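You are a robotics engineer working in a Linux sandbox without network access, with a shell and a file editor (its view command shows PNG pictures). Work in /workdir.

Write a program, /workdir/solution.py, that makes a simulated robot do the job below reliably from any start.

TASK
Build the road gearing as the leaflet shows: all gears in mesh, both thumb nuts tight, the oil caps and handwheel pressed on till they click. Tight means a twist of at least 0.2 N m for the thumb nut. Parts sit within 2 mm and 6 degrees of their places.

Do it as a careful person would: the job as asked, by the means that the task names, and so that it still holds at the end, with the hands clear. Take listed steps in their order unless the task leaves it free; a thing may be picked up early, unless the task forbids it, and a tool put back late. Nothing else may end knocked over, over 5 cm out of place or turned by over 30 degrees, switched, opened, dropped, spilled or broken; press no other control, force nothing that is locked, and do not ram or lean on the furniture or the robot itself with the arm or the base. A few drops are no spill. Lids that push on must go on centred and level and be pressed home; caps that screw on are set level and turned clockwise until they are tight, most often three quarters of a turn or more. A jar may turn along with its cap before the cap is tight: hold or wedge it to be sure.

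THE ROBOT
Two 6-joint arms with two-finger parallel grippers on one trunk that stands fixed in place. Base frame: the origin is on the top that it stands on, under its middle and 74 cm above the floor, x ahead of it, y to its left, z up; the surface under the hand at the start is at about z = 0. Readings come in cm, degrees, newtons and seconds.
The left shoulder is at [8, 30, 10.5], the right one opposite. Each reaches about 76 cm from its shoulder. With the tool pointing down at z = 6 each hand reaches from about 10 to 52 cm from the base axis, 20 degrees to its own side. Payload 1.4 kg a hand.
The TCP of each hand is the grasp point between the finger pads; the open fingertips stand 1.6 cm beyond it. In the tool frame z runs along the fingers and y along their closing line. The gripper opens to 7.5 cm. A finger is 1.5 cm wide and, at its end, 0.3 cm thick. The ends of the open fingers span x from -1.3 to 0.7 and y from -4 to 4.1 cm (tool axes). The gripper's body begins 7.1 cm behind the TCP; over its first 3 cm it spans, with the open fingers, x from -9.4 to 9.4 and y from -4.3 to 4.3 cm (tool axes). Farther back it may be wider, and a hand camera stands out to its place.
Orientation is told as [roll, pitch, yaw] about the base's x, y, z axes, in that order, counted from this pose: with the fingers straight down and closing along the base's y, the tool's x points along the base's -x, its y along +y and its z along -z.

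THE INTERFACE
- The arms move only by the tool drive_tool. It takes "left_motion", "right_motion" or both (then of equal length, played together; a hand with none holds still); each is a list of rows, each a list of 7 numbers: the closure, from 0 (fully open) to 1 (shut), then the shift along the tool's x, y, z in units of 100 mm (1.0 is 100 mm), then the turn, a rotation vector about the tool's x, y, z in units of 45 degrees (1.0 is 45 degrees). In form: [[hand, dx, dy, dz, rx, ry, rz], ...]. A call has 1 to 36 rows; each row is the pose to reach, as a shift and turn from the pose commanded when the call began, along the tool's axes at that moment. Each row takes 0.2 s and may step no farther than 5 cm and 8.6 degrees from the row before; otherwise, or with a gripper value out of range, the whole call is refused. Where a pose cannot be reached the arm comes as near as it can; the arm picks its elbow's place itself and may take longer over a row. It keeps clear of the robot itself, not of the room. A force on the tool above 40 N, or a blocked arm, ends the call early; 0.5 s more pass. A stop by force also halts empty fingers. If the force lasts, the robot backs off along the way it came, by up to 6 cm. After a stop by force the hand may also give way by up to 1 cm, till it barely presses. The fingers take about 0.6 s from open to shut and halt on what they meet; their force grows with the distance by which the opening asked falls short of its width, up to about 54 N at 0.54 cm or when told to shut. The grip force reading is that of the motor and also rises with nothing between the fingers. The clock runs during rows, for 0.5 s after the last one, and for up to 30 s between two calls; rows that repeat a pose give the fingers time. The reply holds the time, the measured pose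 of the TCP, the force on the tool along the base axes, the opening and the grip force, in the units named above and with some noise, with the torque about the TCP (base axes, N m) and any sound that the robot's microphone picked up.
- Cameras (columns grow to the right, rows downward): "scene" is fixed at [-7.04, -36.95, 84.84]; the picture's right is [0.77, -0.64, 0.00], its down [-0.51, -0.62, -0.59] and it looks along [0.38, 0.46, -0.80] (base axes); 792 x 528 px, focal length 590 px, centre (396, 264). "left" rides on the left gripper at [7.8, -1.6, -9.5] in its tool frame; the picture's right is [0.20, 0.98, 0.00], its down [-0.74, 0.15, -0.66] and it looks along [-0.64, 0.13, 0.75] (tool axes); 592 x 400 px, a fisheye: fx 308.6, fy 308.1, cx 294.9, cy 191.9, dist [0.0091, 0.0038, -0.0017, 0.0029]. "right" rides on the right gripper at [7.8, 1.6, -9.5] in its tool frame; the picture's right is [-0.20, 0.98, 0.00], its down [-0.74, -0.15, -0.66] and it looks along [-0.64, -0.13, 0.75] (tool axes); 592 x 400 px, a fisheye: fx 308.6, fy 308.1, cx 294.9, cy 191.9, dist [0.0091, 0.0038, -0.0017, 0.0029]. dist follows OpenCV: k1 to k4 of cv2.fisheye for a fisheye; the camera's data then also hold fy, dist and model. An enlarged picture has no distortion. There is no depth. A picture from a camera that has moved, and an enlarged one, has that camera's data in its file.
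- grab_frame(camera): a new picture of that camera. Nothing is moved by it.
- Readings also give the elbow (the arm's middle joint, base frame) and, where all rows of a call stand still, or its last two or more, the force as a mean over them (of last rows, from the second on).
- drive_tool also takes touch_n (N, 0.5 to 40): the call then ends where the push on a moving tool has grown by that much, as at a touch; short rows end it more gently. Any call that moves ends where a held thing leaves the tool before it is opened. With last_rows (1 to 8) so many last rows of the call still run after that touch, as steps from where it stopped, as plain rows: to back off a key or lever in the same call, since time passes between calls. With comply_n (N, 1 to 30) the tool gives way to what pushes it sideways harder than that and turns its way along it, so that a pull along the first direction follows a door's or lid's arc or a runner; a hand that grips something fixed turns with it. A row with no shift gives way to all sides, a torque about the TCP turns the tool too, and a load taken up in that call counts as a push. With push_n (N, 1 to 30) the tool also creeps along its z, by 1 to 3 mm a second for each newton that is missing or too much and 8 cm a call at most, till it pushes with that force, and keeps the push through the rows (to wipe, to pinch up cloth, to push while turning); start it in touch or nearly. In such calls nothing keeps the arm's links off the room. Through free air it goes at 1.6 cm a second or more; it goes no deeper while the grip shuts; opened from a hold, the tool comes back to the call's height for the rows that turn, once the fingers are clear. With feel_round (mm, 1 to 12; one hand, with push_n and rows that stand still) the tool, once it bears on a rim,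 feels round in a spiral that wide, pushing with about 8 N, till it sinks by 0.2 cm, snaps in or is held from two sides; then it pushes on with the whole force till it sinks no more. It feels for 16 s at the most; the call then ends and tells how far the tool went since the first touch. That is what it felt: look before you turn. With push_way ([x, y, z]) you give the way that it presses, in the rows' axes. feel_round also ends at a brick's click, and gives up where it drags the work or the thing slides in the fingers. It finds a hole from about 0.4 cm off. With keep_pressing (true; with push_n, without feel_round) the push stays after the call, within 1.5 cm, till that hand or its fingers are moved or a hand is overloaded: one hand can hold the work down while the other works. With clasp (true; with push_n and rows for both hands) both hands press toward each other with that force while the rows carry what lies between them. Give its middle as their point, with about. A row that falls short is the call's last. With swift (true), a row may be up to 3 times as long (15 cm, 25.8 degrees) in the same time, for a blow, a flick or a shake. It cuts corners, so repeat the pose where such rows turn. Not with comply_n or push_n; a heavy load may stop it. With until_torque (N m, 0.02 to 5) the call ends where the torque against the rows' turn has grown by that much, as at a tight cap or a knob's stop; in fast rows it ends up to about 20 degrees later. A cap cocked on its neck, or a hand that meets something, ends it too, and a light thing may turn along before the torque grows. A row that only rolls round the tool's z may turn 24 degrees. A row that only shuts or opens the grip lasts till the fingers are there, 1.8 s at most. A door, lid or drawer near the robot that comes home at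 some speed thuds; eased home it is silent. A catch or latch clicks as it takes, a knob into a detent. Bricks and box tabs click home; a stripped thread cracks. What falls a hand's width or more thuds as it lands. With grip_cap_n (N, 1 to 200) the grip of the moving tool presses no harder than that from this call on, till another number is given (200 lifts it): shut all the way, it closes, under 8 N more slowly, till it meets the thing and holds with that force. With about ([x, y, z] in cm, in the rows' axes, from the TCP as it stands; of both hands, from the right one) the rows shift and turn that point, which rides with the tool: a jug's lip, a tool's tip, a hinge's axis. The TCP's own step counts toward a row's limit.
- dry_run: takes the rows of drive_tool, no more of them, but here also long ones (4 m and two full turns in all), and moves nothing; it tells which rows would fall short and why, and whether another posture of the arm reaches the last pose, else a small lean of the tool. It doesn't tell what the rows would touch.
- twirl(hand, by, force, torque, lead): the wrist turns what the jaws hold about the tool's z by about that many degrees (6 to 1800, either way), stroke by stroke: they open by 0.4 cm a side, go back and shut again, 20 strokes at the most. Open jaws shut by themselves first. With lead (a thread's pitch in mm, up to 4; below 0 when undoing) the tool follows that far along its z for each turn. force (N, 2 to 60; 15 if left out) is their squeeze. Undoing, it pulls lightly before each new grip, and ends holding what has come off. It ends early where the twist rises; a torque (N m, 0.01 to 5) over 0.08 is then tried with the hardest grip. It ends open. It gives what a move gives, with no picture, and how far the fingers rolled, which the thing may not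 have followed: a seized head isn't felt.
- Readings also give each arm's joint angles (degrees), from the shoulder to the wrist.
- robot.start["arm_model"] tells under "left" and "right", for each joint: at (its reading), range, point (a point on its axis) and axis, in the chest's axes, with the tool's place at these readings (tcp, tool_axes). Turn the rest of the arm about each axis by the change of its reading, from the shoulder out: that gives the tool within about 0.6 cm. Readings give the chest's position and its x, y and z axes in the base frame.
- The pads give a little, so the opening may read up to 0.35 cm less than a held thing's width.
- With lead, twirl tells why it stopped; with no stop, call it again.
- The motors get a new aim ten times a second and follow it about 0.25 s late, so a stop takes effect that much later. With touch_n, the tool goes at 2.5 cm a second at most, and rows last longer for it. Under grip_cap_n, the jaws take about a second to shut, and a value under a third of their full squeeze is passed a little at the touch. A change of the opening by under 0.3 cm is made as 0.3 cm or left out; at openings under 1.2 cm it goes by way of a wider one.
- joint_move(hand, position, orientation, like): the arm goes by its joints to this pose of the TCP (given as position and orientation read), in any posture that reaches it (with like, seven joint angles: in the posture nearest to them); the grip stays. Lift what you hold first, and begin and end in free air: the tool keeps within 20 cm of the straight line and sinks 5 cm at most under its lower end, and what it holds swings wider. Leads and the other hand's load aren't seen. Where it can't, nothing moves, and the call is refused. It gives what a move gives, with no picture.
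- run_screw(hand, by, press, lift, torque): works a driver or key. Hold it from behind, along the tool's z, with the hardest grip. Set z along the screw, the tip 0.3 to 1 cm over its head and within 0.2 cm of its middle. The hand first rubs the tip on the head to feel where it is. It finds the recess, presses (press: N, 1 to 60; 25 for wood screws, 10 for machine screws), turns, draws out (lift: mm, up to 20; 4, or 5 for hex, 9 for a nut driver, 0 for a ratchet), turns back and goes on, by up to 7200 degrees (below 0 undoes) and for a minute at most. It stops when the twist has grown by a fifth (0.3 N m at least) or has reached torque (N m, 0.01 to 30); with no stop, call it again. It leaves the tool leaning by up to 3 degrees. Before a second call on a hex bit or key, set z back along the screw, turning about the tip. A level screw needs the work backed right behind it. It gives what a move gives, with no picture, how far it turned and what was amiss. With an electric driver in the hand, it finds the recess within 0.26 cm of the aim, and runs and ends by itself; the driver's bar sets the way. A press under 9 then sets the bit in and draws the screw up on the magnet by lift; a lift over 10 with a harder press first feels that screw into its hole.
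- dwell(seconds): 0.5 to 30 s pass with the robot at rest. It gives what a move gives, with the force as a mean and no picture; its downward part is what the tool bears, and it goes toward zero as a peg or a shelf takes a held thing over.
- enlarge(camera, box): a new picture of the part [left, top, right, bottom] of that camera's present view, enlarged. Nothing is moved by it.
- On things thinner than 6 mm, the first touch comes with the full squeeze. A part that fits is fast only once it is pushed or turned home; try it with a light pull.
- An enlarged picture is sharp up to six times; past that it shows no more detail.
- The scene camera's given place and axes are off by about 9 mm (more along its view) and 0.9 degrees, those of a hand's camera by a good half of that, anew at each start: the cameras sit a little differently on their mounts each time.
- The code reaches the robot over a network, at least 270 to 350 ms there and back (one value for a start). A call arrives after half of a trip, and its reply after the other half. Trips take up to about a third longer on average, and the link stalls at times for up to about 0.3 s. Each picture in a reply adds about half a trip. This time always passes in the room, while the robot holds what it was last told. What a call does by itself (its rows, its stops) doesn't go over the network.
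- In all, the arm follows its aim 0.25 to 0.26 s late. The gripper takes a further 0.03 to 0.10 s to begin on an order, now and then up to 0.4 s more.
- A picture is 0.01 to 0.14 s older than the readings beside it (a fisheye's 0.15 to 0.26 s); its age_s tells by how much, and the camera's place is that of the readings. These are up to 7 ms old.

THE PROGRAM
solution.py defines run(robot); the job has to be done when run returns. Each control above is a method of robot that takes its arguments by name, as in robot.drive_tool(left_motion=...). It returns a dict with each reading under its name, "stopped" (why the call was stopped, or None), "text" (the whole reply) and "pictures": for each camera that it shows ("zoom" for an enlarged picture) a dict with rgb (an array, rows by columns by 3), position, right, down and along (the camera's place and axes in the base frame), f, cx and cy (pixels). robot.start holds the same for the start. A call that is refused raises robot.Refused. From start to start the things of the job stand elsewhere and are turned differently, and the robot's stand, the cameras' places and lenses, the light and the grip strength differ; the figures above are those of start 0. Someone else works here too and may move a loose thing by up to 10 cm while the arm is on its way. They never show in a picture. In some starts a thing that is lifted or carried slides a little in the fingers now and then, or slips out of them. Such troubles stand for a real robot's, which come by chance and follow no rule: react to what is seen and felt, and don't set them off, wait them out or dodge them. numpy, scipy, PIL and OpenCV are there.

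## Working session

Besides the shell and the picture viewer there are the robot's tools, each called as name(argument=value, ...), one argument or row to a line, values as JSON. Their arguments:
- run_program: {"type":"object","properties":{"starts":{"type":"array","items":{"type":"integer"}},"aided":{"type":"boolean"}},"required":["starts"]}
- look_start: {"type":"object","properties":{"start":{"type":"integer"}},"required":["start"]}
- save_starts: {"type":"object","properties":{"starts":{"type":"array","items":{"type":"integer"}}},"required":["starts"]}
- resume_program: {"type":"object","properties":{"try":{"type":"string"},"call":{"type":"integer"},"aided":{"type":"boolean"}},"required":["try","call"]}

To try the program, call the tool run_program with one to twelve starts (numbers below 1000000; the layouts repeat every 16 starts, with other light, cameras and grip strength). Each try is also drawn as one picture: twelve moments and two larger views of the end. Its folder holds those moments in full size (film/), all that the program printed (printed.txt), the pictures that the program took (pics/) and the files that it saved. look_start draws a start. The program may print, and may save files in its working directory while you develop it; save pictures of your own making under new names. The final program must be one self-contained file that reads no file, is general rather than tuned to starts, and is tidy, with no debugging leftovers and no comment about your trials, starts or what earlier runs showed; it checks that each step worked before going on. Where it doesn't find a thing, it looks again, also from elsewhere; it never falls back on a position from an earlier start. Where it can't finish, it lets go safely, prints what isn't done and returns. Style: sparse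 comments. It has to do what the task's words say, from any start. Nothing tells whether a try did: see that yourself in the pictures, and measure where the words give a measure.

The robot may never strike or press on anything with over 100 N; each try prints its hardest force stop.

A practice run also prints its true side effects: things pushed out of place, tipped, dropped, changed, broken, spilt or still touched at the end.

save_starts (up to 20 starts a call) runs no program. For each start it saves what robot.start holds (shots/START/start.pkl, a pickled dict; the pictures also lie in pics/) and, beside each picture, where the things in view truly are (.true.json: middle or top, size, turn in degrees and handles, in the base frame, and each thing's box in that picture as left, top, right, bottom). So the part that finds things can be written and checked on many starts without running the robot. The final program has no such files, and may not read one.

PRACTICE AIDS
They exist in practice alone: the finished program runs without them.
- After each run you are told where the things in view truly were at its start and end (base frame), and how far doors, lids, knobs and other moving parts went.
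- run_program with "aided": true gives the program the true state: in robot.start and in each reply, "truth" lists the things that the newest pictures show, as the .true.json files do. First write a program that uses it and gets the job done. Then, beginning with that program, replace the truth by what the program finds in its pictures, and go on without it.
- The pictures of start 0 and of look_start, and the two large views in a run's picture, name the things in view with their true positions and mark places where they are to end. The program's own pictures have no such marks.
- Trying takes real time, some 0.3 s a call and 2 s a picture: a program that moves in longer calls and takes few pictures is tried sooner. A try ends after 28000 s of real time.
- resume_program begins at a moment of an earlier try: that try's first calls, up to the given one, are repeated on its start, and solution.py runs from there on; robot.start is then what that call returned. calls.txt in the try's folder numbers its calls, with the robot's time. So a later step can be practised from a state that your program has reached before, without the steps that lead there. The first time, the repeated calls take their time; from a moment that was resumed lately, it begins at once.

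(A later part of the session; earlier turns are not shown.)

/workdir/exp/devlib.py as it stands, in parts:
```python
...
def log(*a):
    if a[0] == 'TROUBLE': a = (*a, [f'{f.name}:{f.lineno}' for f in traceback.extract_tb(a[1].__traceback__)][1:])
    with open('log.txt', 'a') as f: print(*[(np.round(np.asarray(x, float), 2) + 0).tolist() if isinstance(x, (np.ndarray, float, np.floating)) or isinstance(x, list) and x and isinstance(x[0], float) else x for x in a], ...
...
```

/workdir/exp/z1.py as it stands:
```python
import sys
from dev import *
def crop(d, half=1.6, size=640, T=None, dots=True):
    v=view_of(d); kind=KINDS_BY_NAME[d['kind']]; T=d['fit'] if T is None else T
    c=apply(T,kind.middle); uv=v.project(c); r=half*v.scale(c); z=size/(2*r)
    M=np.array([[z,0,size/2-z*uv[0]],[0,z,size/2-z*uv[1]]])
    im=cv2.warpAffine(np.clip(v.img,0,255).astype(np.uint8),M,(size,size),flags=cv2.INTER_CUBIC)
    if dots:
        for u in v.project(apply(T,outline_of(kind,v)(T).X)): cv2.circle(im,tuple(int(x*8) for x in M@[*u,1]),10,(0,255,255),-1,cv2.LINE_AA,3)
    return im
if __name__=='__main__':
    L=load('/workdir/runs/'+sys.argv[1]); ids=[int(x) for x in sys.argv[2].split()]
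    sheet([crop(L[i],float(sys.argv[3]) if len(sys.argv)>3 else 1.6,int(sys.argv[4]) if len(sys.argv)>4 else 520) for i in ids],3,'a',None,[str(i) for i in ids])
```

View /workdir/v/a.png

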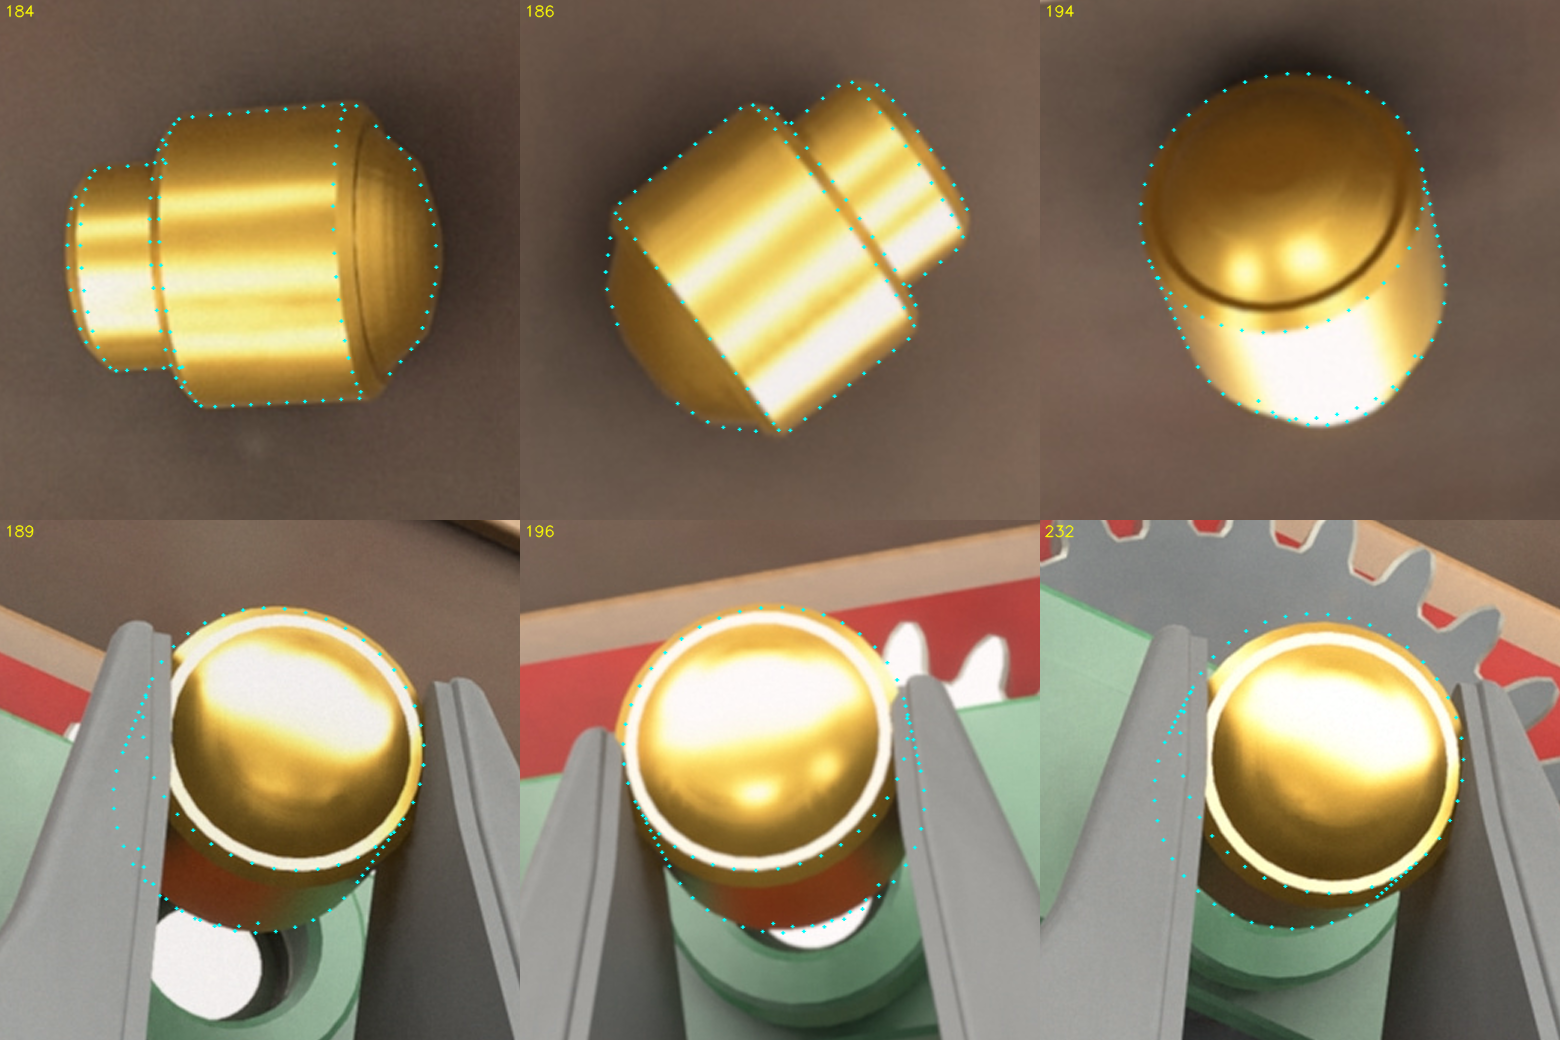

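```bash
cd /workdir && cat > lg <<'E'
#!/bin/bash
# ./lg RUN FROM [N]  : log from a checkpoint on
awk "/CHECKPOINT $2 /{p=1} p||\"$2\"==\"-\"" /workdir/runs/$1/log.txt | sed -e 's/stopped in row \([0-9]*\) ([a-z]* hand): the force on the tool changed.*as far along as th/touch \1/' -e 's/stopped in row \([0-9]*\) ([a-z]* hand): the torque grew.*measured one/torque \1/' | grep -v "guess" | awk '/^   #/{printf "%s", $1" "; next} {print}' | cut -c1-${4:-200} | head -${3:-100}
E
chmod +x lg; ./lg 017_start3 5 60; echo ======; ./lg 017_start7 - 110
```

```text
CHECKPOINT 5 call 208 t 433.9 real 385
MOUNT tall spacer -7.15 left cost 0.32 from [-1.17, 20.55, 1.0] to [0.0, -7.15, 3.6] slant [0.23, 0.0] t 433.9
#135   look [0.68, 0.45] [-0.31, 0.2, -0.11]
  descent [0.12, 0.04, -0.07] F [-0.7, -0.3, 0.2]
  gap 1.88 of 2 force 26.7 [-0.3, -0.4, -1.2]
  stopped: stopped in row 1 (left hand): the held thing left the tool; the commanded pose is now the measured one [-1.3, -0.6, -0.2]
TROUBLE the tall spacer slipped out of the fingers  ['advance:2094', 'insert:2108', 'go:1505', 'travel:945', 'follow:936', 'play:931', 'drive:915']
  found tall spacer [-0.07, 18.56, 1.0] 0.62
  found None [0.62, 19.12, 0.0] 0.55
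MOUNT tall spacer -7.15 left cost 0.33 from [-0.07, 18.56, 1.0] to [0.0, -7.15, 3.6] slant [0.08, 0.0] t 468.2
#142   look [0.17, 0.14] [-0.44, -0.23, 0.05]
TROUBLE the tall spacer is not where it was  ['advance:2091', 'fetch:1905', 'recheck:1662']
  found tall spacer [-0.03, 18.57, 1.0] 0.62
  found None [0.62, 19.25, 0.0] 0.55
MOUNT tall spacer -7.15 left cost 0.33 from [-0.03, 18.57, 1.0] to [0.0, -7.15, 3.6] slant [0.09, 0.0] t 488.9
#149   look [0.21, 0.13] [-0.5, -0.12, -0.06]
TROUBLE the tall spacer is not where it was  ['advance:2091', 'fetch:1905', 'recheck:1662']
  found tall spacer [-0.07, 18.56, 1.0] 0.62
  found None [0.62, 19.12, 0.0] 0.55
MOUNT tall spacer -7.15 left cost 0.33 from [-0.07, 18.56, 1.0] to [0.0, -7.15, 3.6] slant [0.06, 0.0] t 509.6
#156   look [0.21, 0.12] [-0.42, -0.09, 0.02]
TROUBLE the tall spacer is not where it was  ['advance:2091', 'fetch:1905', 'recheck:1662']
  found tall spacer [-0.03, 18.58, 1.0] 0.63
  found None [0.62, 19.25, 0.0] 0.55
MOUNT tall spacer -7.15 left cost 0.33 from [-0.03, 18.58, 1.0] to [0.0, -7.15, 3.6] slant [0.08, 0.0] t 530.3
#163   look [0.19, 0.14] [-0.52, -0.15, -0.08]
TROUBLE the tall spacer is not where it was  ['advance:2091', 'fetch:1905', 'recheck:1662']
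  found tall spacer [-0.07, 18.56, 1.0] 0.62
  found None [0.62, 19.12, 0.0] 0.55
MOUNT tall spacer -7.15 left cost 0.33 from [-0.07, 18.56, 1.0] to [0.0, -7.15, 3.6] slant [0.1, 0.0] t 551.1
#170   look [0.19, 0.14] [-0.4, -0.08, 0.02]
TROUBLE the tall spacer is not where it was  ['advance:2091', 'fetch:1905', 'recheck:1662']
  found tall spacer [-0.07, 18.57, 1.0] 0.62
  found None [0.62, 19.12, 0.0] 0.55
MOUNT tall spacer -7.15 left cost 0.33 from [-0.07, 18.57, 1.0] to [0.0, -7.15, 3.6] slant [0.06, 0.0] t 571.7
#177   look [0.18, 0.12] [-0.5, -0.23, 0.05]
TROUBLE the tall spacer is not where it was  ['advance:2091', 'fetch:1905', 'recheck:1662']
  found tall spacer [-0.08, 18.55, 1.0] 0.62
  found None [0.62, 19.12, 0.0] 0.55
MOUNT tall spacer -7.15 left cost 0.32 from [-0.08, 18.55, 1.0] to [0.0, -7.15, 3.6] slant [0.04, 0.0] t 592.5
#184   look [0.19, 0.14] [-0.44, -0.19, 0.04]
TROUBLE the tall spacer is not where it was  ['advance:2091', 'fetch:1905', 'recheck:1662']
FAILED Traceback (most recent call last):
  File "solution.py", line 2051, in complete
    self.advance(seat)
    ~~~~~~~~~~~~^^^^^^
  File "solution.py", line 2091, in advance
    if not self.fetch(plan):
           ~~~~~~~~~~^^^^^^
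  File "solution.py", line 1905, in fetch
    self.recheck(arm, part)
    ~~~~~~~~~~~~^^^^^^^^^^^
  File "solution.py", line 1662, in recheck
    raise Trouble(f'the {part.kind.name} is not where it was')
<run_path>.Trouble: the tall spacer is not where it was

The above exception was the direct cause of the following exception:

Traceback (most recent call last):
  File "solution.py", line 2317, in build
======
  found bearing bridge [11.73, 0.67, 0.43] 1.07
  found None [12.0, 1.0, 0.0] 0.55
rest 15.67 [9.63, -19.58] 84.0
  found oil cap [18.01, -2.33, 0.85] 0.87
  found None [18.88, -1.75, 0.0] 0.55
  found tall spacer [1.88, 18.91, 1.0] 1.08
  found None [2.5, 19.75, 0.0] 0.55
  found thumb nut [14.92, -10.19, 0.73] 1.07
  found short spacer [19.57, -11.03, 0.51] 1.0
  found oil cap [17.34, -9.46, 0.87] 0.69
  found None [17.75, -9.75, 0.0] 0.55
  found thumb nut [20.49, 4.25, 0.71] 1.19
  found None [21.5, 5.12, 0.0] 0.55
  found None [13.62, -18.25, 0.0] 0.55
  found final drive gear [19.22, 20.51, 1.1] 0.98
  found None [19.75, 21.25, 0.0] 0.55
  found double gear [5.75, 29.06, 1.58] 0.98
  found None [6.12, 29.88, 0.0] 0.55
  found handwheel [18.42, -25.16, 0.96] 0.96
  found None [19.62, -24.5, 0.0] 0.55
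  found double gear [-4.95, 31.27, 1.55] 0.99
  found None [-4.62, 32.12, 0.0] 0.55
  bed 267 0.91
#50   bed 39 0.12
#51   bed 329 0.91
#52   bed 211 0.69
#53   bed 324 0.86
#54   bed 301 0.86
#55   bed 285 0.93
#56   bed 321 0.95
#57 calibrated left 8 True [-0.67, 0.29, -0.01, -1.19, 1.13, -0.61] [0.8, -0.29, 0.23] [-0.86, -1.25, 0.07]
  bed 252 0.82
#58   bed 229 0.75
#59   bed 337 0.9
#60   bed 336 0.96
#61   bed 263 0.86
#62   bed 298 0.92
#63   bed 245 0.8
#64 calibrated right 7 True [-1.14, 0.96, -1.8, 0.51, 0.17, -1.08] [-0.4, -0.1, 0.63] [-1.65, -1.05, -0.63]
sweep [-4.25, -23.5, 0.0] ['pinion shaft', 'stub axle', 'pillar', 'oil cap']
#65   found None [4.38, -20.75, 0.0] 0.55
  found short spacer [9.41, -20.96, 1.01] 0.56
  found None [9.62, -21.12, 0.0] 0.55
  found None [12.25, -20.0, 0.0] 0.55
  found None [16.12, -22.0, 0.0] 0.55
  found None [10.88, -25.62, 0.0] 0.55
  found None [11.12, -30.88, 0.0] 0.55
  found handwheel [17.61, -26.05, 0.91] 0.62
  found None [18.12, -27.25, 0.0] 0.55
  found oil cap [-9.6, -32.02, 0.83] 0.73
  found None [-9.88, -32.12, 0.0] 0.55
  found pinion shaft [-5.07, -38.61, 4.0] 0.89
  found None [-5.5, -40.12, 0.0] 0.55
sweep [-21.75, -0.25, 0.0] ['stub axle', 'pillar']
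#83   found None [9.38, 11.25, 0.0] 0.55
  found None [14.0, 15.0, 0.0] 0.55
sweep [-14.75, 34.5, 0.0] ['stub axle', 'pillar']
#84 sweep [6.25, -36.75, 0.0] ['stub axle', 'pillar']
#85   found None [-4.5, -23.88, 0.0] 0.55
  found None [2.5, -26.38, 0.0] 0.55
  found None [-4.0, -29.25, 0.0] 0.55
  found None [-2.38, -31.5, 0.0] 0.55
  found None [2.88, -31.5, 0.0] 0.55
  found None [6.5, -31.5, 0.0] 0.55
sweep [-19.5, -32.0, 0.0] ['stub axle', 'pillar']
#103   found None [-1.62, -25.75, 0.0] 0.55
  found None [-3.0, -25.88, 0.0] 0.55
  found None [-11.25, 26.38, 0.0] 0.55
  found None [12.38, -42.5, 0.0] 0.55
  found None [1.75, -44.88, 0.0] 0.55
  found None [-14.0, -55.12, 0.0] 0.55
sweep [33.25, 26.0, 0.0] ['stub axle', 'pillar']
#113   found None [8.75, 9.88, 0.0] 0.55
sweep [13.25, -28.0, 0.0] ['stub axle', 'pillar']
#114   found None [-4.25, -21.88, 0.0] 0.55
  found pillar [2.44, -22.61, 2.6] 0.76
  found None [1.38, -23.25, 0.0] 0.55
  found None [9.38, -22.5, 0.0] 0.55
  found None [-4.38, -26.38, 0.0] 0.55
  found None [9.38, -28.0, 0.0] 0.55
  found None [-4.25, -30.88, 0.0] 0.55
  found pillar [2.18, -30.38, 2.62] 0.6
  found None [1.12, -32.5, 0.0] 0.55
  found None [18.75, -29.12, 0.0] 0.55
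  found None [9.25, -34.0, 0.0] 0.55
sweep [-17.5, -48.5, 0.0] ['stub axle']
#126   found None [19.62, -52.5, 0.0] 0.55
  found None [-23.38, -52.62, 0.0] 0.55
sweep [-25.75, 14.5, 0.0] ['stub axle']
#133   found None [8.25, 33.75, 0.0] 0.55
  found None [-8.5, 39.75, 0.0] 0.55
sweep [3.5, -16.75, 0.0] ['stub axle']
#134   found None [10.62, -13.0, 0.0] 0.55
  found None [-3.88, -21.5, 0.0] 0.55
  found None [9.62, -22.62, 0.0] 0.55
  found None [9.62, -27.88, 0.0] 0.55
  found None [9.75, -33.5, 0.0] 0.55
  found None [29.88, -30.88, 0.0] 0.55
sweep [6.25, 0.25, 0.0] ['stub axle']
#141   found None [11.0, -13.5, 0.0] 0.55
  found None [-3.75, -21.12, 0.0] 0.55
  found None [-3.75, -26.75, 0.0] 0.55
  found None [35.25, 31.12, 0.0] 0.55
sweep [-24.25, -45.75, 0.0] ['stub axle']
#154   found None [12.88, -50.25, 0.0] 0.55
  found None [-18.5, -55.62, 0.0] 0.55
sweep [19.75, -28.5, 0.0] ['stub axle']
#156   found None [10.12, -9.38, 0.0] 0.55
  found None [-4.62, -21.62, 0.0] 0.55
  found None [-2.25, -22.88, 0.0] 0.55
```

```bash
cd /workdir && ./lg 017_start0 11 230 | grep -v "stroke\|tighten"
```

```text
CHECKPOINT 11 call 290 t 591.5 real 549
#129   look [0.58] [0.07, 0.16, -0.02]
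MOUNT bearing bridge 0.0 left cost 0.31 from [10.98, -0.02, 1.66] to [0.0, 0.0, 7.8] slant [2.88, 0.0] t 596.7
#130   look [0.6] [-0.08, -0.22, -0.16]
  descent [0.0, -0.09, -0.02] F [0.9, -0.5, -0.1]
  gap 2.4 of 2.4 force 53.8 [0.5, -0.6, 0.7]
  bed 60 0.67
  sight [-0.01, 0.06, 0.05] [-0.03, -0.08, -0.15]
#131 #132   hold 0.5 foot [0.05, -0.03, -0.03] turn [-0.08, -0.06, 0.31]
  bed 62 0.7
  sight [-0.02, 0.01, 0.08] [0.01, -0.09, 0.04]
#133   at [[-0.08, 0.11, 2.85], [0.14, 0.12, 2.82]]
  stopped: touch 6 [0.6, -0.8, -0.5]
  lower [0.03, 0.27, 1.97] F [0.6, -0.8, -0.5] M [0.22, 0.02, 0.04]
  stopped: touch 4 [2.0, -1.4, 3.4]
  lower [0.09, 0.23, 1.95] F [2.0, -1.4, 3.4] M [0.03, -0.01, 0.04]
  stopped: touch 5 [0.2, -0.8, -0.6]
  lower [0.06, 0.27, 1.93] F [0.2, -0.8, -0.6] M [0.28, 0.02, -0.01]
  stopped: touch 4 [0.7, -0.6, 0.4]
  lower [-0.02, 0.18, 1.91] F [0.7, -0.6, 0.4] M [0.22, 0.01, -0.02]
  stopped: touch 4 [-0.4, 0.6, -0.6]
  lower [-0.14, 0.22, 1.92] F [-0.4, 0.6, -0.6] M [0.26, -0.02, -0.01]
  stopped: touch 4 [-1.6, 0.2, -0.5]
  lower [-0.18, 0.08, 1.92] F [-1.6, 0.2, -0.5] M [0.03, 0.02, -0.04]
  stopped: touch 4 [-0.1, 0.7, -1.2]
  lower [-0.04, -0.02, 1.53] F [-0.1, 0.7, -1.2] M [-0.04, 0.0, -0.02]
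  stopped: touch 5 [0.3, 1.1, -1.2]
  lower [-0.02, -0.04, 1.52] F [0.3, 1.1, -1.2] M [-0.09, -0.04, -0.01]
  stopped: touch 5 [-0.4, 0.7, -2.0]
  lower [-0.04, -0.04, 1.52] F [-0.4, 0.7, -2.0] M [0.21, 0.0, 0.04]
  bed 37 0.39
  sight [-0.02, 0.01, 0.08] [0.01, -0.09, 0.04]
#134 #135   hold 0.5 foot [0.06, 0.01, -0.04] turn [-0.23, 4.45, 0.11]
  bed 59 0.64
  sight [0.0, 0.05, 0.06] [-0.02, -0.06, -0.11]
#136   at [[0.02, 0.04, 2.72], [0.02, 0.04, 2.64]]
  stopped: touch 6 [0.3, -2.0, 0.9]
  lower [0.06, 0.11, 1.96] F [0.3, -2.0, 0.9] M [0.22, -0.01, 0.04]
  stopped: touch 4 [-0.3, 0.5, -3.8]
  lower [0.07, -0.02, 1.63] F [-0.3, 0.5, -3.8] M [0.03, -0.04, -0.01]
  stopped: touch 7 [-0.2, 0.2, -1.7]
  lower [0.2, -0.03, 0.72] F [-0.2, 0.2, -1.7] M [0.13, -0.04, 0.01]
  lower [0.1, -0.14, -0.04] F [1.6, 1.1, 1.8] M [-0.46, -0.02, -0.04]
  bed 86 0.35
  sight [0.0, 0.05, 0.06] [-0.02, -0.06, -0.11]
#137 #138   placed [0.08, -0.05, -0.06] tilt 1.5 0.48
CHECKPOINT 12 call 341 t 690.3 real 698
MOUNT thumb nut 12.46 left cost 0.26 from [20.0, 3.21, 0.7] to [0.0, 12.46, 9.3] slant [0.28, 0.0] t 690.3
#139   look [0.64] [0.05, 0.08, -0.04]
  descent [-0.12, 0.04, -0.08] F [0.5, 0.7, 0.3]
  gap 2.7 of 2.72 force 27.1 [-1.9, 0.4, 1.2]
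  bridge 43 0.72
  sight [0.03, -0.05, 0.04] [0.1, 0.08, 0.04]
#140 #141   hold 0.55 foot [0.16, -0.01, -0.04] turn [0.32, 0.43, 0.0]
  at [[-0.09, -0.07, 0.67]]
  lower [0.07, -0.03, -0.09] F [0.4, 0.2, 0.4] M [0.0, 0.04, 0.0]
  thread 9.21 [0.06, 0.08, -0.2] risen 0.06 [1.5, 1.5, -9.8]
  bridge 119 0.55
  sight [-0.01, 0.11, 0.0] [-0.17, 0.08, 0.03]
#142 #143   placed [-0.03, -0.05, -0.1] tilt 1.25 0.61
SCREW left 240.0 slant 0.0 t 739.9
  bridge 214 0.61
  sight [0.01, -0.05, -0.06] [0.16, -0.01, 0.06]
  stopped: torque 13 [-0.4, 0.6, -0.4]
  bridge 215 0.62
  sight [0.0, -0.01, -0.07] [0.18, -0.06, -0.07]
#145 #146   placed [0.02, 0.01, -0.77] tilt 0.33 0.68
CHECKPOINT 13 call 429 t 957.2 real 995
MOUNT thumb nut -12.66 left cost 0.58 from [16.4, -7.01, 0.7] to [0.0, -12.66, 9.3] slant [5.75, 6.0] t 957.2
#147   look [0.65] [-0.03, -0.21, 0.0]
  descent [0.06, 0.0, 0.03] F [0.5, -0.1, -0.1]
  gap 2.67 of 2.72 force 26.9 [2.2, -1.5, 1.2]
  bridge 62 0.54
  sight [0.09, 0.05, 0.12] [-0.06, 0.17, -0.08]
#148 #149   hold 0.54 foot [0.34, 0.0, -0.05] turn [-0.26, 0.87, -0.02]
  at [[0.12, 0.11, 0.79]]
  stopped: touch 3 [-0.2, -2.1, -0.1]
  lower [0.06, 0.1, 0.51] F [-0.2, -2.1, -0.1] M [0.0, 0.0, 0.04]
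  thread 9.81 [0.1, -0.11, 0.11] risen 0.71 [0.3, 0.6, -1.0]
  bridge 54 0.48
  sight [0.02, 0.0, 0.01] [-0.03, 0.08, 0.01]
#150 #151   hold 0.55 foot [0.01, 0.0, -0.02] turn [0.04, 0.34, 0.0]
  bridge 57 0.52
  sight [-0.02, -0.01, 0.1] [-0.03, 0.09, -0.1]
#152   at [[0.0, 0.02, 0.67]]
  stopped: touch 5 [-0.7, 0.4, -0.3]
  lower [-0.01, 0.03, 0.18] F [-0.7, 0.4, -0.3] M [0.03, 0.01, -0.03]
  thread 9.37 [0.22, -0.08, 0.02] risen 0.06 [-0.4, 0.9, -3.4]
  bridge 209 0.66
  sight [0.08, -0.02, -0.05] [0.25, 0.29, -0.09]
#153 #154   placed [0.06, -0.01, 0.18] tilt 1.57 0.58
SCREW left 215.0 slant 6.0 t 1025.7
  bridge 76 0.65
  sight [0.12, -0.13, -0.06] [0.02, 0.15, 0.06]
  stopped: torque 4 [0.8, 1.7, 0.5]
  bridge 119 0.63
  sight [0.16, -0.14, -0.2] [-0.05, 0.05, 0.07]
#156 #157   placed [-0.08, -0.08, -0.48] tilt 0.32 0.68
CHECKPOINT 14 call 539 t 1269.7 real 1346
MOUNT handwheel 8.14 right cost 1.82 from [17.13, -25.74, 2.88] to [0.0, 8.14, 9.3] slant [29.84, 30.0] t 1269.7
#158   look [0.05] [-0.24, 0.63, -0.02]
TROUBLE the handwheel is not where it was  ['advance:2091', 'fetch:1905', 'recheck:1662']
  found handwheel [10.96, -25.29, 2.89] 1.05
  found None [12.5, -24.38, 0.0] 0.55
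MOUNT handwheel 8.14 left cost 1.68 from [10.96, -25.29, 2.89] to [0.0, 8.14, 9.3] slant [24.11, 24.0] t 1299.5
#160   look [0.45] [0.37, -0.79, 0.01]
MOUNT handwheel 8.14 right cost 1.8 from [11.33, -26.07, 2.9] to [0.0, 8.14, 9.3] slant [29.75, 30.0] t 1305.8
#161   look [0.63] [-0.39, 0.73, -0.22]
  descent [0.01, -0.03, -0.06] F [1.3, 0.3, 1.0]
  gap 4.65 of 4.8 force 26.1 [-0.7, -0.5, -0.6]
  bridge 90 0.7
  sight [0.15, 0.03, -0.12] [-0.14, 0.36, -0.42]
#162 #163   hold 0.59 foot [0.07, 0.0, 0.07] turn [0.26, 0.08, -0.15]
  at [[0.09, -0.13, 1.23]]
  lower [0.03, 0.0, 0.68] F [0.4, 0.5, 1.4] M [-0.05, -0.02, 0.02]
  lower [0.12, -0.03, 0.04] F [-0.9, -0.3, 0.6] M [-0.07, 0.02, 0.03]
  bridge 75 0.73
  sight [0.15, 0.13, -0.16] [-0.2, 0.34, -0.38]
#164 #165   placed [-0.11, 0.03, 0.15] tilt 0.19 0.63
PRESS handwheel left 1.51 t 1347.2
  bridge 186 0.58
  sight [0.04, 0.06, -0.07] [0.1, -0.01, -0.2]
#166   lean 4 [0.02, -0.02, -0.01] [0.8, -1.4, 5.5] False
  lean 8 [0.05, 0.03, -0.05] [-1.0, -0.1, 8.5] False
  lean 12 [0.03, 0.02, -0.09] [0.1, -0.3, 12.1] False
  lean 16 [0.02, 0.04, -0.18] [-0.1, 0.4, 13.3] False
   HEARD snap call 585
  stopped: stopped in row 2 (left hand): the force on the tool passed its limit at 40 N (the readings are from after the stop); the commanded pose is now the mea [0.2, 1.0, -0.5]
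  lean 20 [0.0, -0.04, -0.06] [0.2, 1.0, -0.5] True
  bridge 180 0.59
  sight [0.11, 0.06, -0.13] [0.04, -0.03, -0.08]
#167 #168   placed [-0.01, 0.09, -0.03] tilt 0.23 0.56
CHECKPOINT 15 call 589 t 1378.8 real 1453
#169   look [0.57] [-0.11, 0.02, -0.07]
#170   look [0.49] [-0.26, 0.02, -0.06]
#171   look [0.53] [-0.22, 0.14, -0.02]
RESCUE 0.0 oil cap opening 2.4 width 1.7
RELAY oil cap 3.04 left cost 1.71 from [-8.83, -20.07, 0.79] to [-11.98, 1.63, 0.85] slant [5.15, 15.22] t 1394.9
#172   look [0.57] [-0.05, -0.21, 0.3]
  descent [0.03, 0.01, 0.04] F [1.2, 0.1, 0.1]
  gap 1.56 of 1.7 force 26.3 [0.1, -0.1, -0.2]
#173   hold 0.59 foot [0.18, 0.01, 0.04] turn [0.0, -0.66, -0.01]
  stopped: touch 6 [0.5, 0.1, 0.2]
  lower [0.04, 0.01, 0.0] F [0.5, 0.1, 0.2] M [0.02, 0.01, -0.01]
#174   look [0.51] [-0.14, 0.02, 0.15]
MOUNT oil cap 3.04 left cost 4.36 from [-13.09, 2.03, 1.0] to [0.0, 3.04, 8.73] slant [18.03, 72.0] t 1435.0
#175   look [0.57] [0.18, -0.06, -0.07]
  descent [-0.01, -0.01, 0.05] F [0.3, -0.3, 0.0]
  gap 1.56 of 1.7 force 26.5 [0.3, -0.2, 1.4]
  bridge 144 0.57
  sight [0.19, -0.05, -0.05] [0.05, 0.16, -0.16]
#176 #177   hold 0.63 foot [-0.02, -0.01, 0.12] turn [0.0, -0.04, 0.0]
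  at [[0.01, 0.04, 0.99]]
  lower [0.06, -0.2, 0.37] F [2.0, -0.6, 1.8] M [-0.02, 0.02, 0.0]
  lower [0.08, -0.31, 0.29] F [1.4, 0.5, 3.2] M [-0.04, -0.04, -0.01]
  bridge 148 0.59
  sight [0.23, -0.19, -0.05] [0.44, 0.16, -0.14]
#178 #179   placed [0.01, -0.02, -0.05] tilt 0.26 0.72
PRESS oil cap left 1.52 t 1470.0
  bridge 171 0.62
  sight [0.12, -0.03, -0.11] [0.08, 0.03, 0.06]
#180   lean 4 [-0.01, -0.03, -0.07] [-0.2, 1.1, 4.5] False
  lean 8 [-0.01, -0.03, -0.11] [-0.2, 0.6, 8.2] False
  lean 12 [0.0, -0.01, -0.15] [0.1, 0.2, 10.8] False
  lean 16 [0.01, 0.01, -0.2] [0.2, 0.7, 15.4] False
   HEARD snap call 644
  lean 20 [-0.02, 0.01, -0.33] [-0.3, 0.1, 18.9] True
  bridge 127 0.59
  sight [0.12, -0.01, -0.11] [0.11, 0.0, -0.05]
#181 #182   placed [-0.02, 0.01, -0.09] tilt 0.28 0.71
CHECKPOINT 16 call 649 t 1502.2 real 1598
RESCUE 0.0 oil cap opening 2.4 width 1.7
RELAY oil cap -2.05 left cost 3.15 from [-8.16, -31.02, 0.84] to [-13.19, -5.93, 0.85] slant [22.36, 24.93] t 1502.2
#183   look [0.56] [0.07, -0.11, 0.45]
  descent [-0.04, 0.06, -0.34] F [-0.2, 0.6, -0.2]
  gap 1.56 of 1.7 force 26.8 [0.0, 0.6, -1.1]
#184   hold 0.59 foot [0.27, 0.0, -0.13] turn [0.19, 0.4, 0.48]
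  stopped: touch 7 [-0.4, 0.0, 0.1]
  lower [0.04, 0.0, 0.06] F [-0.4, 0.0, 0.1] M [-0.01, 0.02, -0.04]
  stopped: touch 4 [0.2, 0.0, 0.5]
  lower [0.01, 0.01, 0.06] F [0.2, 0.0, 0.5] M [0.0, -0.01, 0.03]
#185   look [0.43] [0.28, 0.2, 0.2]
MOUNT oil cap -2.05 right cost 4.96 from [-12.71, -6.79, 1.05] to [0.0, -2.05, 8.73] slant [42.15, 48.0] t 1535.7
#186   look [0.62] [-0.06, 0.66, -0.05]
  descent [0.08, -0.07, -0.08] F [0.1, 1.3, 0.2]
  gap 1.59 of 1.7 force 26.4 [0.5, -0.7, 0.5]
  bridge 47 0.53
  sight [0.12, -0.1, -0.1] [0.07, 0.14, -0.03]
#187 #188   hold 0.54 foot [-0.02, 0.03, 0.21] turn [0.17, -2.47, 0.2]
  at [[0.01, -0.04, 0.99]]
  lower [-0.03, 0.05, -0.06] F [0.2, 0.1, 0.6] M [-0.03, 0.03, -0.01]
  bridge 117 0.58
  sight [0.16, 0.04, -0.26] [-0.12, 0.14, 0.16]
#189 #190   placed [0.05, 0.04, 0.1] tilt 0.63 0.69
PRESS oil cap left 1.6 t 1578.1
  bridge 143 0.62
  sight [0.04, 0.08, 0.07] [0.08, -0.01, -0.14]
#191   lean 4 [0.05, -0.06, -0.18] [-0.1, -0.4, 4.1] False
  lean 8 [0.07, 0.0, -0.24] [-0.1, -1.4, 8.5] False
  lean 12 [0.05, 0.0, -0.28] [-0.4, -1.1, 9.6] False
  lean 16 [0.03, 0.03, -0.38] [-0.8, 0.6, 14.5] False
   HEARD snap call 700
  lean 20 [0.05, -0.05, -0.46] [0.0, -0.6, 18.2] True
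  bridge 130 0.64
  sight [0.07, 0.05, 0.07] [0.02, 0.09, -0.13]
#192 #193   placed [0.02, -0.02, -0.18] tilt 0.25 0.71
```

```bash
cd /workdir && ./lg 017_start0 17 70; grep -n "block\|rest" runs/017_start*/log.txt | cut -c1-150 | head -12; ./py exp/z1.py 017_start3 "135 137 142" 2.5 400; cp v/a.png v/b.png; ./show 017_start0 "158 160 161 194 195 196 197 198" 4 400; ls runs/017_start7 runs/017_start7/pics | head -30
```

```text
CHECKPOINT 17 call 705 t 1613.8 real 1724
RESCUE 0.0 oil cap opening 3.0 width 1.7
RELAY oil cap -7.15 left cost 3.2 from [-13.08, -30.72, 0.89] to [-13.19, -5.93, 0.85] slant [26.68, 25.82] t 1613.8
  stopped: out of reach [0.4, -0.2, 0.7]
TROUBLE the left arm was stopped: out of reach  ['advance:2091', 'fetch:1903', 'go:1505', 'travel:947']
RESCUE 0.0 oil cap opening 2.8 width 2.17
RELAY oil cap -7.15 right cost 11.04 from [-13.08, -30.72, 0.89] to [-11.98, -1.37, 0.85] slant [26.7, 5.49] t 1619.9
#194   look [0.52] [-0.07, 0.3, 0.12]
  stopped: out of reach [0.9, -0.4, -0.1]
  stopped: out of reach [-0.3, 0.0, 0.4]
  descent [0.06, 0.13, 1.39] F [-0.3, 0.0, 0.4]
  gap 2.82 of 2.17 force 0.1 [-0.3, 0.0, 0.4]
TROUBLE the fingers missed the oil cap  ['advance:2091', 'fetch:1922']
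sweep [-11.5, -32.75, 0.0] ['oil cap']
#195   found None [-3.25, 25.0, 0.0] 0.55
  found oil cap [-12.86, -30.84, 0.9] 0.75
  found None [-12.88, -31.0, 0.0] 0.55
#202   look [0.58] [0.03, 0.02, 0.32]
RESCUE 0.0 oil cap opening 2.8 width 2.17
RELAY oil cap -7.15 right cost 9.3 from [-12.82, -30.82, 1.22] to [-11.98, -1.37, 0.85] slant [29.48, 4.42] t 1674.6
#203   look [0.5] [-0.34, 0.42, -0.18]
  stopped: out of reach [1.0, 0.1, 0.5]
  stopped: out of reach [-0.1, 0.1, -0.3]
  descent [-0.03, 0.07, 1.89] F [-0.1, 0.1, -0.3]
  gap 2.82 of 2.17 force 0.2 [-0.1, 0.1, -0.3]
TROUBLE the fingers missed the oil cap  ['advance:2091', 'fetch:1922']
sweep [-11.5, -32.75, 0.0] ['oil cap']
#204   found oil cap [-12.87, -30.84, 0.89] 0.73
  found None [-12.88, -31.0, 0.0] 0.55
#211   look [0.57] [0.05, 0.03, 0.35]
RESCUE 0.0 oil cap opening 2.8 width 2.17
RELAY oil cap -7.15 right cost 9.2 from [-12.83, -30.8, 1.24] to [-11.98, -1.37, 0.85] slant [29.48, 4.41] t 1727.1
#212   look [0.5] [-0.33, 0.42, -0.21]
  stopped: out of reach [-0.5, 0.4, 0.3]
  stopped: out of reach [0.3, 0.8, 0.5]
  descent [0.02, -0.05, 2.02] F [0.3, 0.8, 0.5]
  gap 2.82 of 2.17 force 0.1 [0.3, 0.8, 0.5]
TROUBLE the fingers missed the oil cap  ['advance:2091', 'fetch:1922']
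sweep [-11.5, -33.0, 0.0] ['oil cap']
#213   found oil cap [-12.86, -30.81, 0.9] 0.73
  found None [-12.88, -31.0, 0.0] 0.55
#220   look [0.58] [0.02, -0.02, 0.33]
RESCUE 0.0 oil cap opening 2.8 width 2.17
RELAY oil cap -7.15 right cost 9.29 from [-12.84, -30.83, 1.23] to [-13.19, 3.07, 0.85] slant [29.48, 4.45] t 1779.9
#221   look [0.52] [-0.31, 0.42, -0.21]
  stopped: out of reach [-0.4, -0.1, 0.8]
  stopped: out of reach [0.3, 0.3, 0.3]
  descent [-0.04, -0.08, 2.48] F [0.3, 0.3, 0.3]
  gap 2.82 of 2.17 force 0.1 [0.3, 0.3, 0.3]
TROUBLE the fingers missed the oil cap  ['advance:2091', 'fetch:1922']
sweep [-11.5, -32.75, 0.0] ['oil cap']
#222   found oil cap [-12.87, -30.83, 0.9] 0.74
  found None [-12.88, -31.0, 0.0] 0.55
#229   look [0.58] [0.02, 0.01, 0.33]
RESCUE 0.0 oil cap opening 2.8 width 2.17
RELAY oil cap -7.15 right cost 9.36 from [-12.85, -30.82, 1.22] to [-11.98, -1.37, 0.85] slant [29.48, 4.43] t 1832.5
#230   look [0.51] [-0.29, 0.42, -0.19]
  stopped: out of reach [0.0, 0.2, 0.9]
  stopped: out of reach [-0.5, 0.2, 0.7]
  descent [0.05, -0.03, 1.91] F [-0.5, 0.2, 0.7]
  gap 2.82 of 2.17 force 0.0 [-0.5, 0.2, 0.7]
TROUBLE the fingers missed the oil cap  ['advance:2091', 'fetch:1922']
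sweep [-11.5, -32.75, 0.0] ['oil cap']
#231   found oil cap [-12.84, -30.86, 0.9] 0.73
  found None [-12.88, -31.0, 0.0] 0.55
#238   look [0.58] [0.0, 0.05, 0.34]
RESCUE 0.0 oil cap opening 2.8 width 2.17
RELAY oil cap -7.15 right cost 9.24 from [-12.84, -30.81, 1.24] to [-13.19, 3.07, 0.85] slant [29.48, 4.4] t 1884.9
#239   look [0.5] [-0.34, 0.41, -0.21]
  stopped: out of reach [-0.3, -0.5, 0.5]
runs/017_start0/log.txt:1:block 120.87 [7.53, -25.42] 0.14 0.73
runs/017_start0/log.txt:5:rest 0.07 [0.45, -14.05] 105.0
runs/017_start2/log.txt:1:block 186.75 [7.54, -25.44] -0.01 0.76
runs/017_start2/log.txt:5:rest 0.0 [27.71, 10.69] 3.0
runs/017_start3/log.txt:1:block 196.33 [7.54, -25.4] 0.07 0.8
runs/017_start3/log.txt:5:rest 0.07 [-7.08, -17.6] 27.0
runs/017_start7/log.txt:4:rest 15.67 [9.63, -19.58] 84.0
runs/017_start7:
calls.txt
film
film.png
log.pkl
log.txt
pics
printed.txt
solution.py
start.pkl
state_0.pkl
state_1.pkl
state_2.pkl
state_end.pkl

runs/017_start7/pics:
000_left.json
000_left.png
000_right.json
000_right.png
000_scene.json
000_scene.png
007_scene.json
007_scene.png
008_zoom.json
008_zoom.png
009_scene.json
009_scene.png
010_zoom.json
010_zoom.png
```

View /workdir/v/a.png

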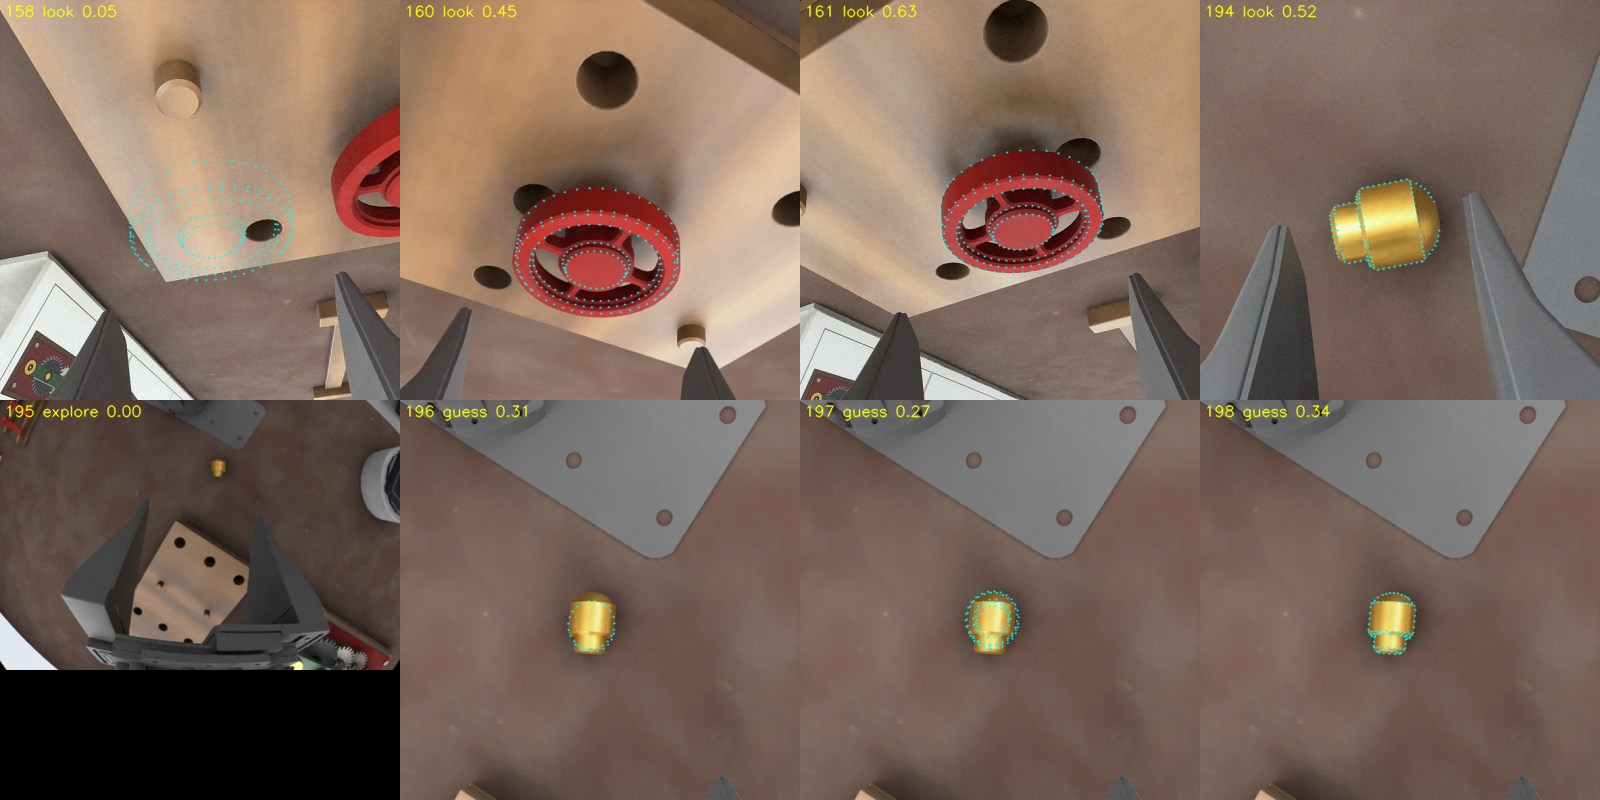

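View /workdir/v/b.png

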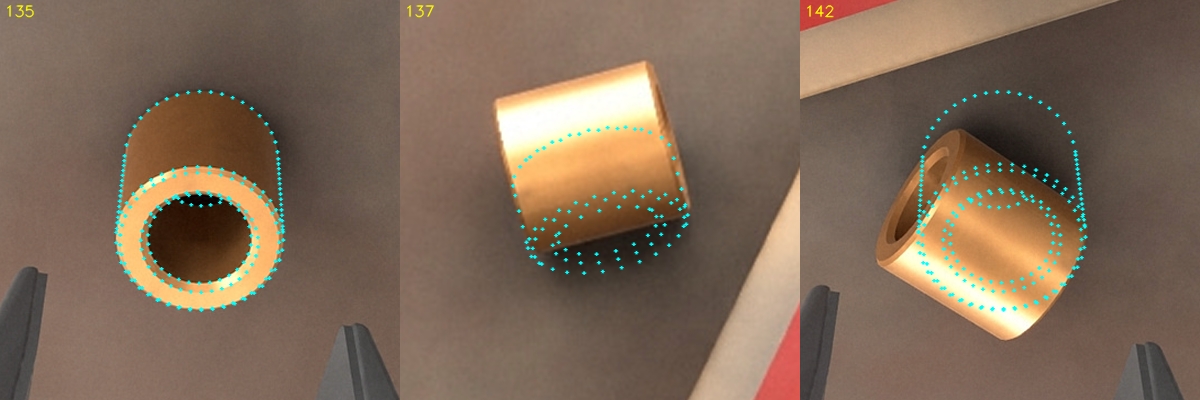

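View /workdir/runs/017_start7/film.png

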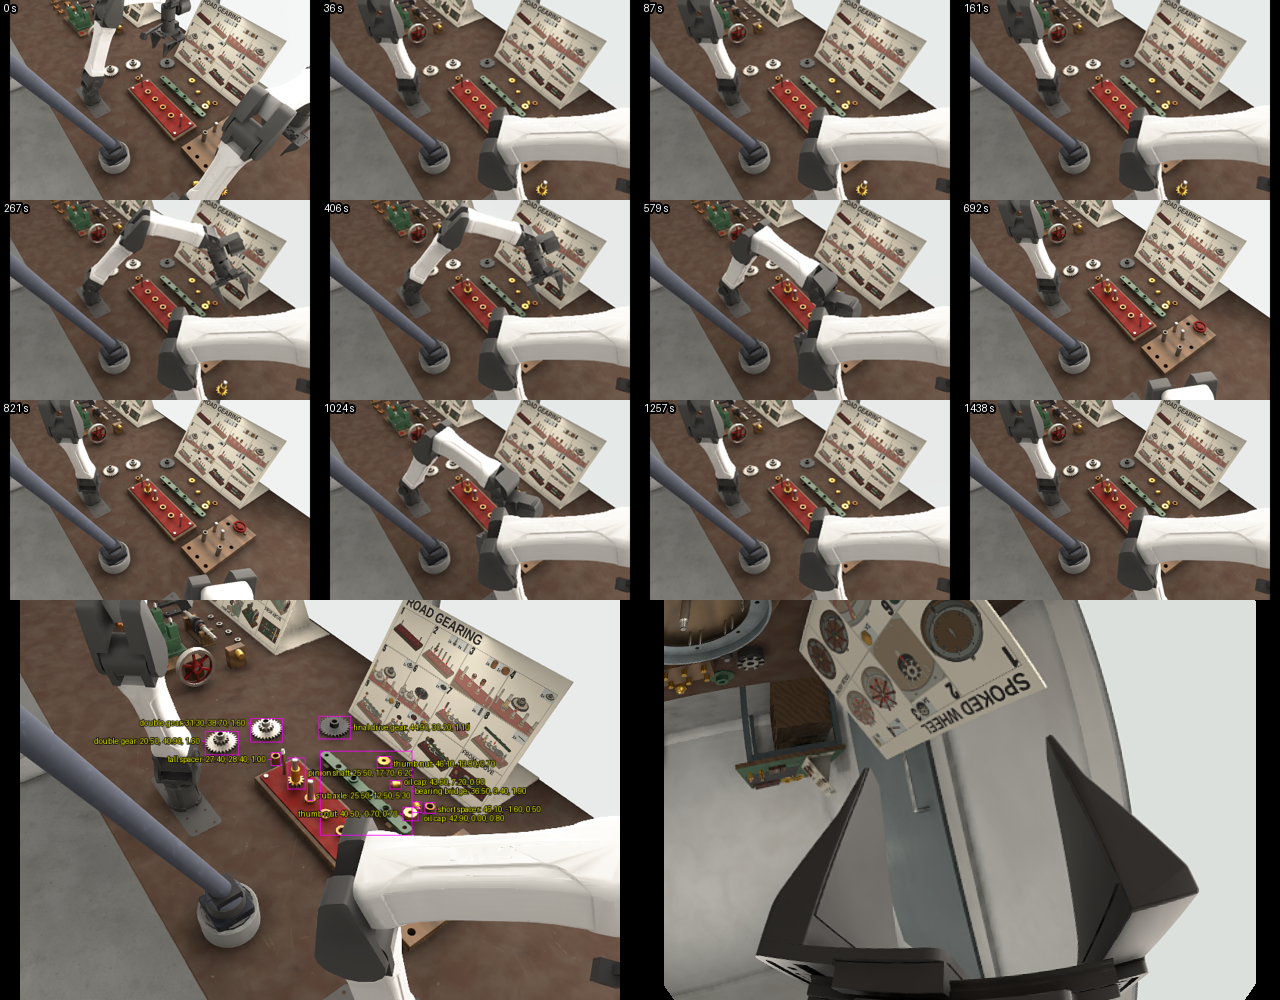

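```bash
cd /workdir && sed -n '704,722p' runs/017_start0/calls.txt | cut -c1-330; ls exp; grep -n "dry" exp/*.py | head
```

```text
704 1614.1 s grab_frame
705 1614.7 s enlarge
706 1619.9 s drive_tool
707 1627.5 s drive_tool
708 1628.7 s drive_tool
709 1634.6 s drive_tool
710 1636.1 s drive_tool
711 1636.5 s enlarge
712 1638.0 s drive_tool
713 1639.2 s drive_tool
714 1640.8 s drive_tool
715 1641.9 s drive_tool
716 1643.2 s drive_tool
717 1645.2 s drive_tool
718 1651.1 s drive_tool
719 1652.6 s drive_tool
720 1653.9 s drive_tool
721 1657.9 s drive_tool
722 1658.3 s grab_frame
a1.py
a10.py
a11.py
a12.py
a13.py
a14.py
a15.py
a2.py
a3.py
a4.py
a5.py
a6.py
a7.py
a8.py
a9.py
b1.py
b2.py
b3.py
b4.py
b5.py
ba.py
ba2.py
ba3.py
c1.py
devlib.py
e1.py
e2.py
e3.py
e4.py
e5.py
e6.py
ffit.py
full.py
k1.py
kfit.py
kfit2.py
lay.py
m1.py
m2.py
m3.py
mock.py
np1.py
nr1.py
prof.py
s1.py
s2.py
s3.py
s4.py
s5.py
s6.py
s7.py
scene_T.pkl
scn.py
t0.py
t1.py
t3.py
z1.py
exp/e6.py:21:            try: r = robot.dry_run(**{A.name + '_motion': rows})
exp/mock.py:27:        def dry_run(self,**k): return dict(text='every row is in reach')
```

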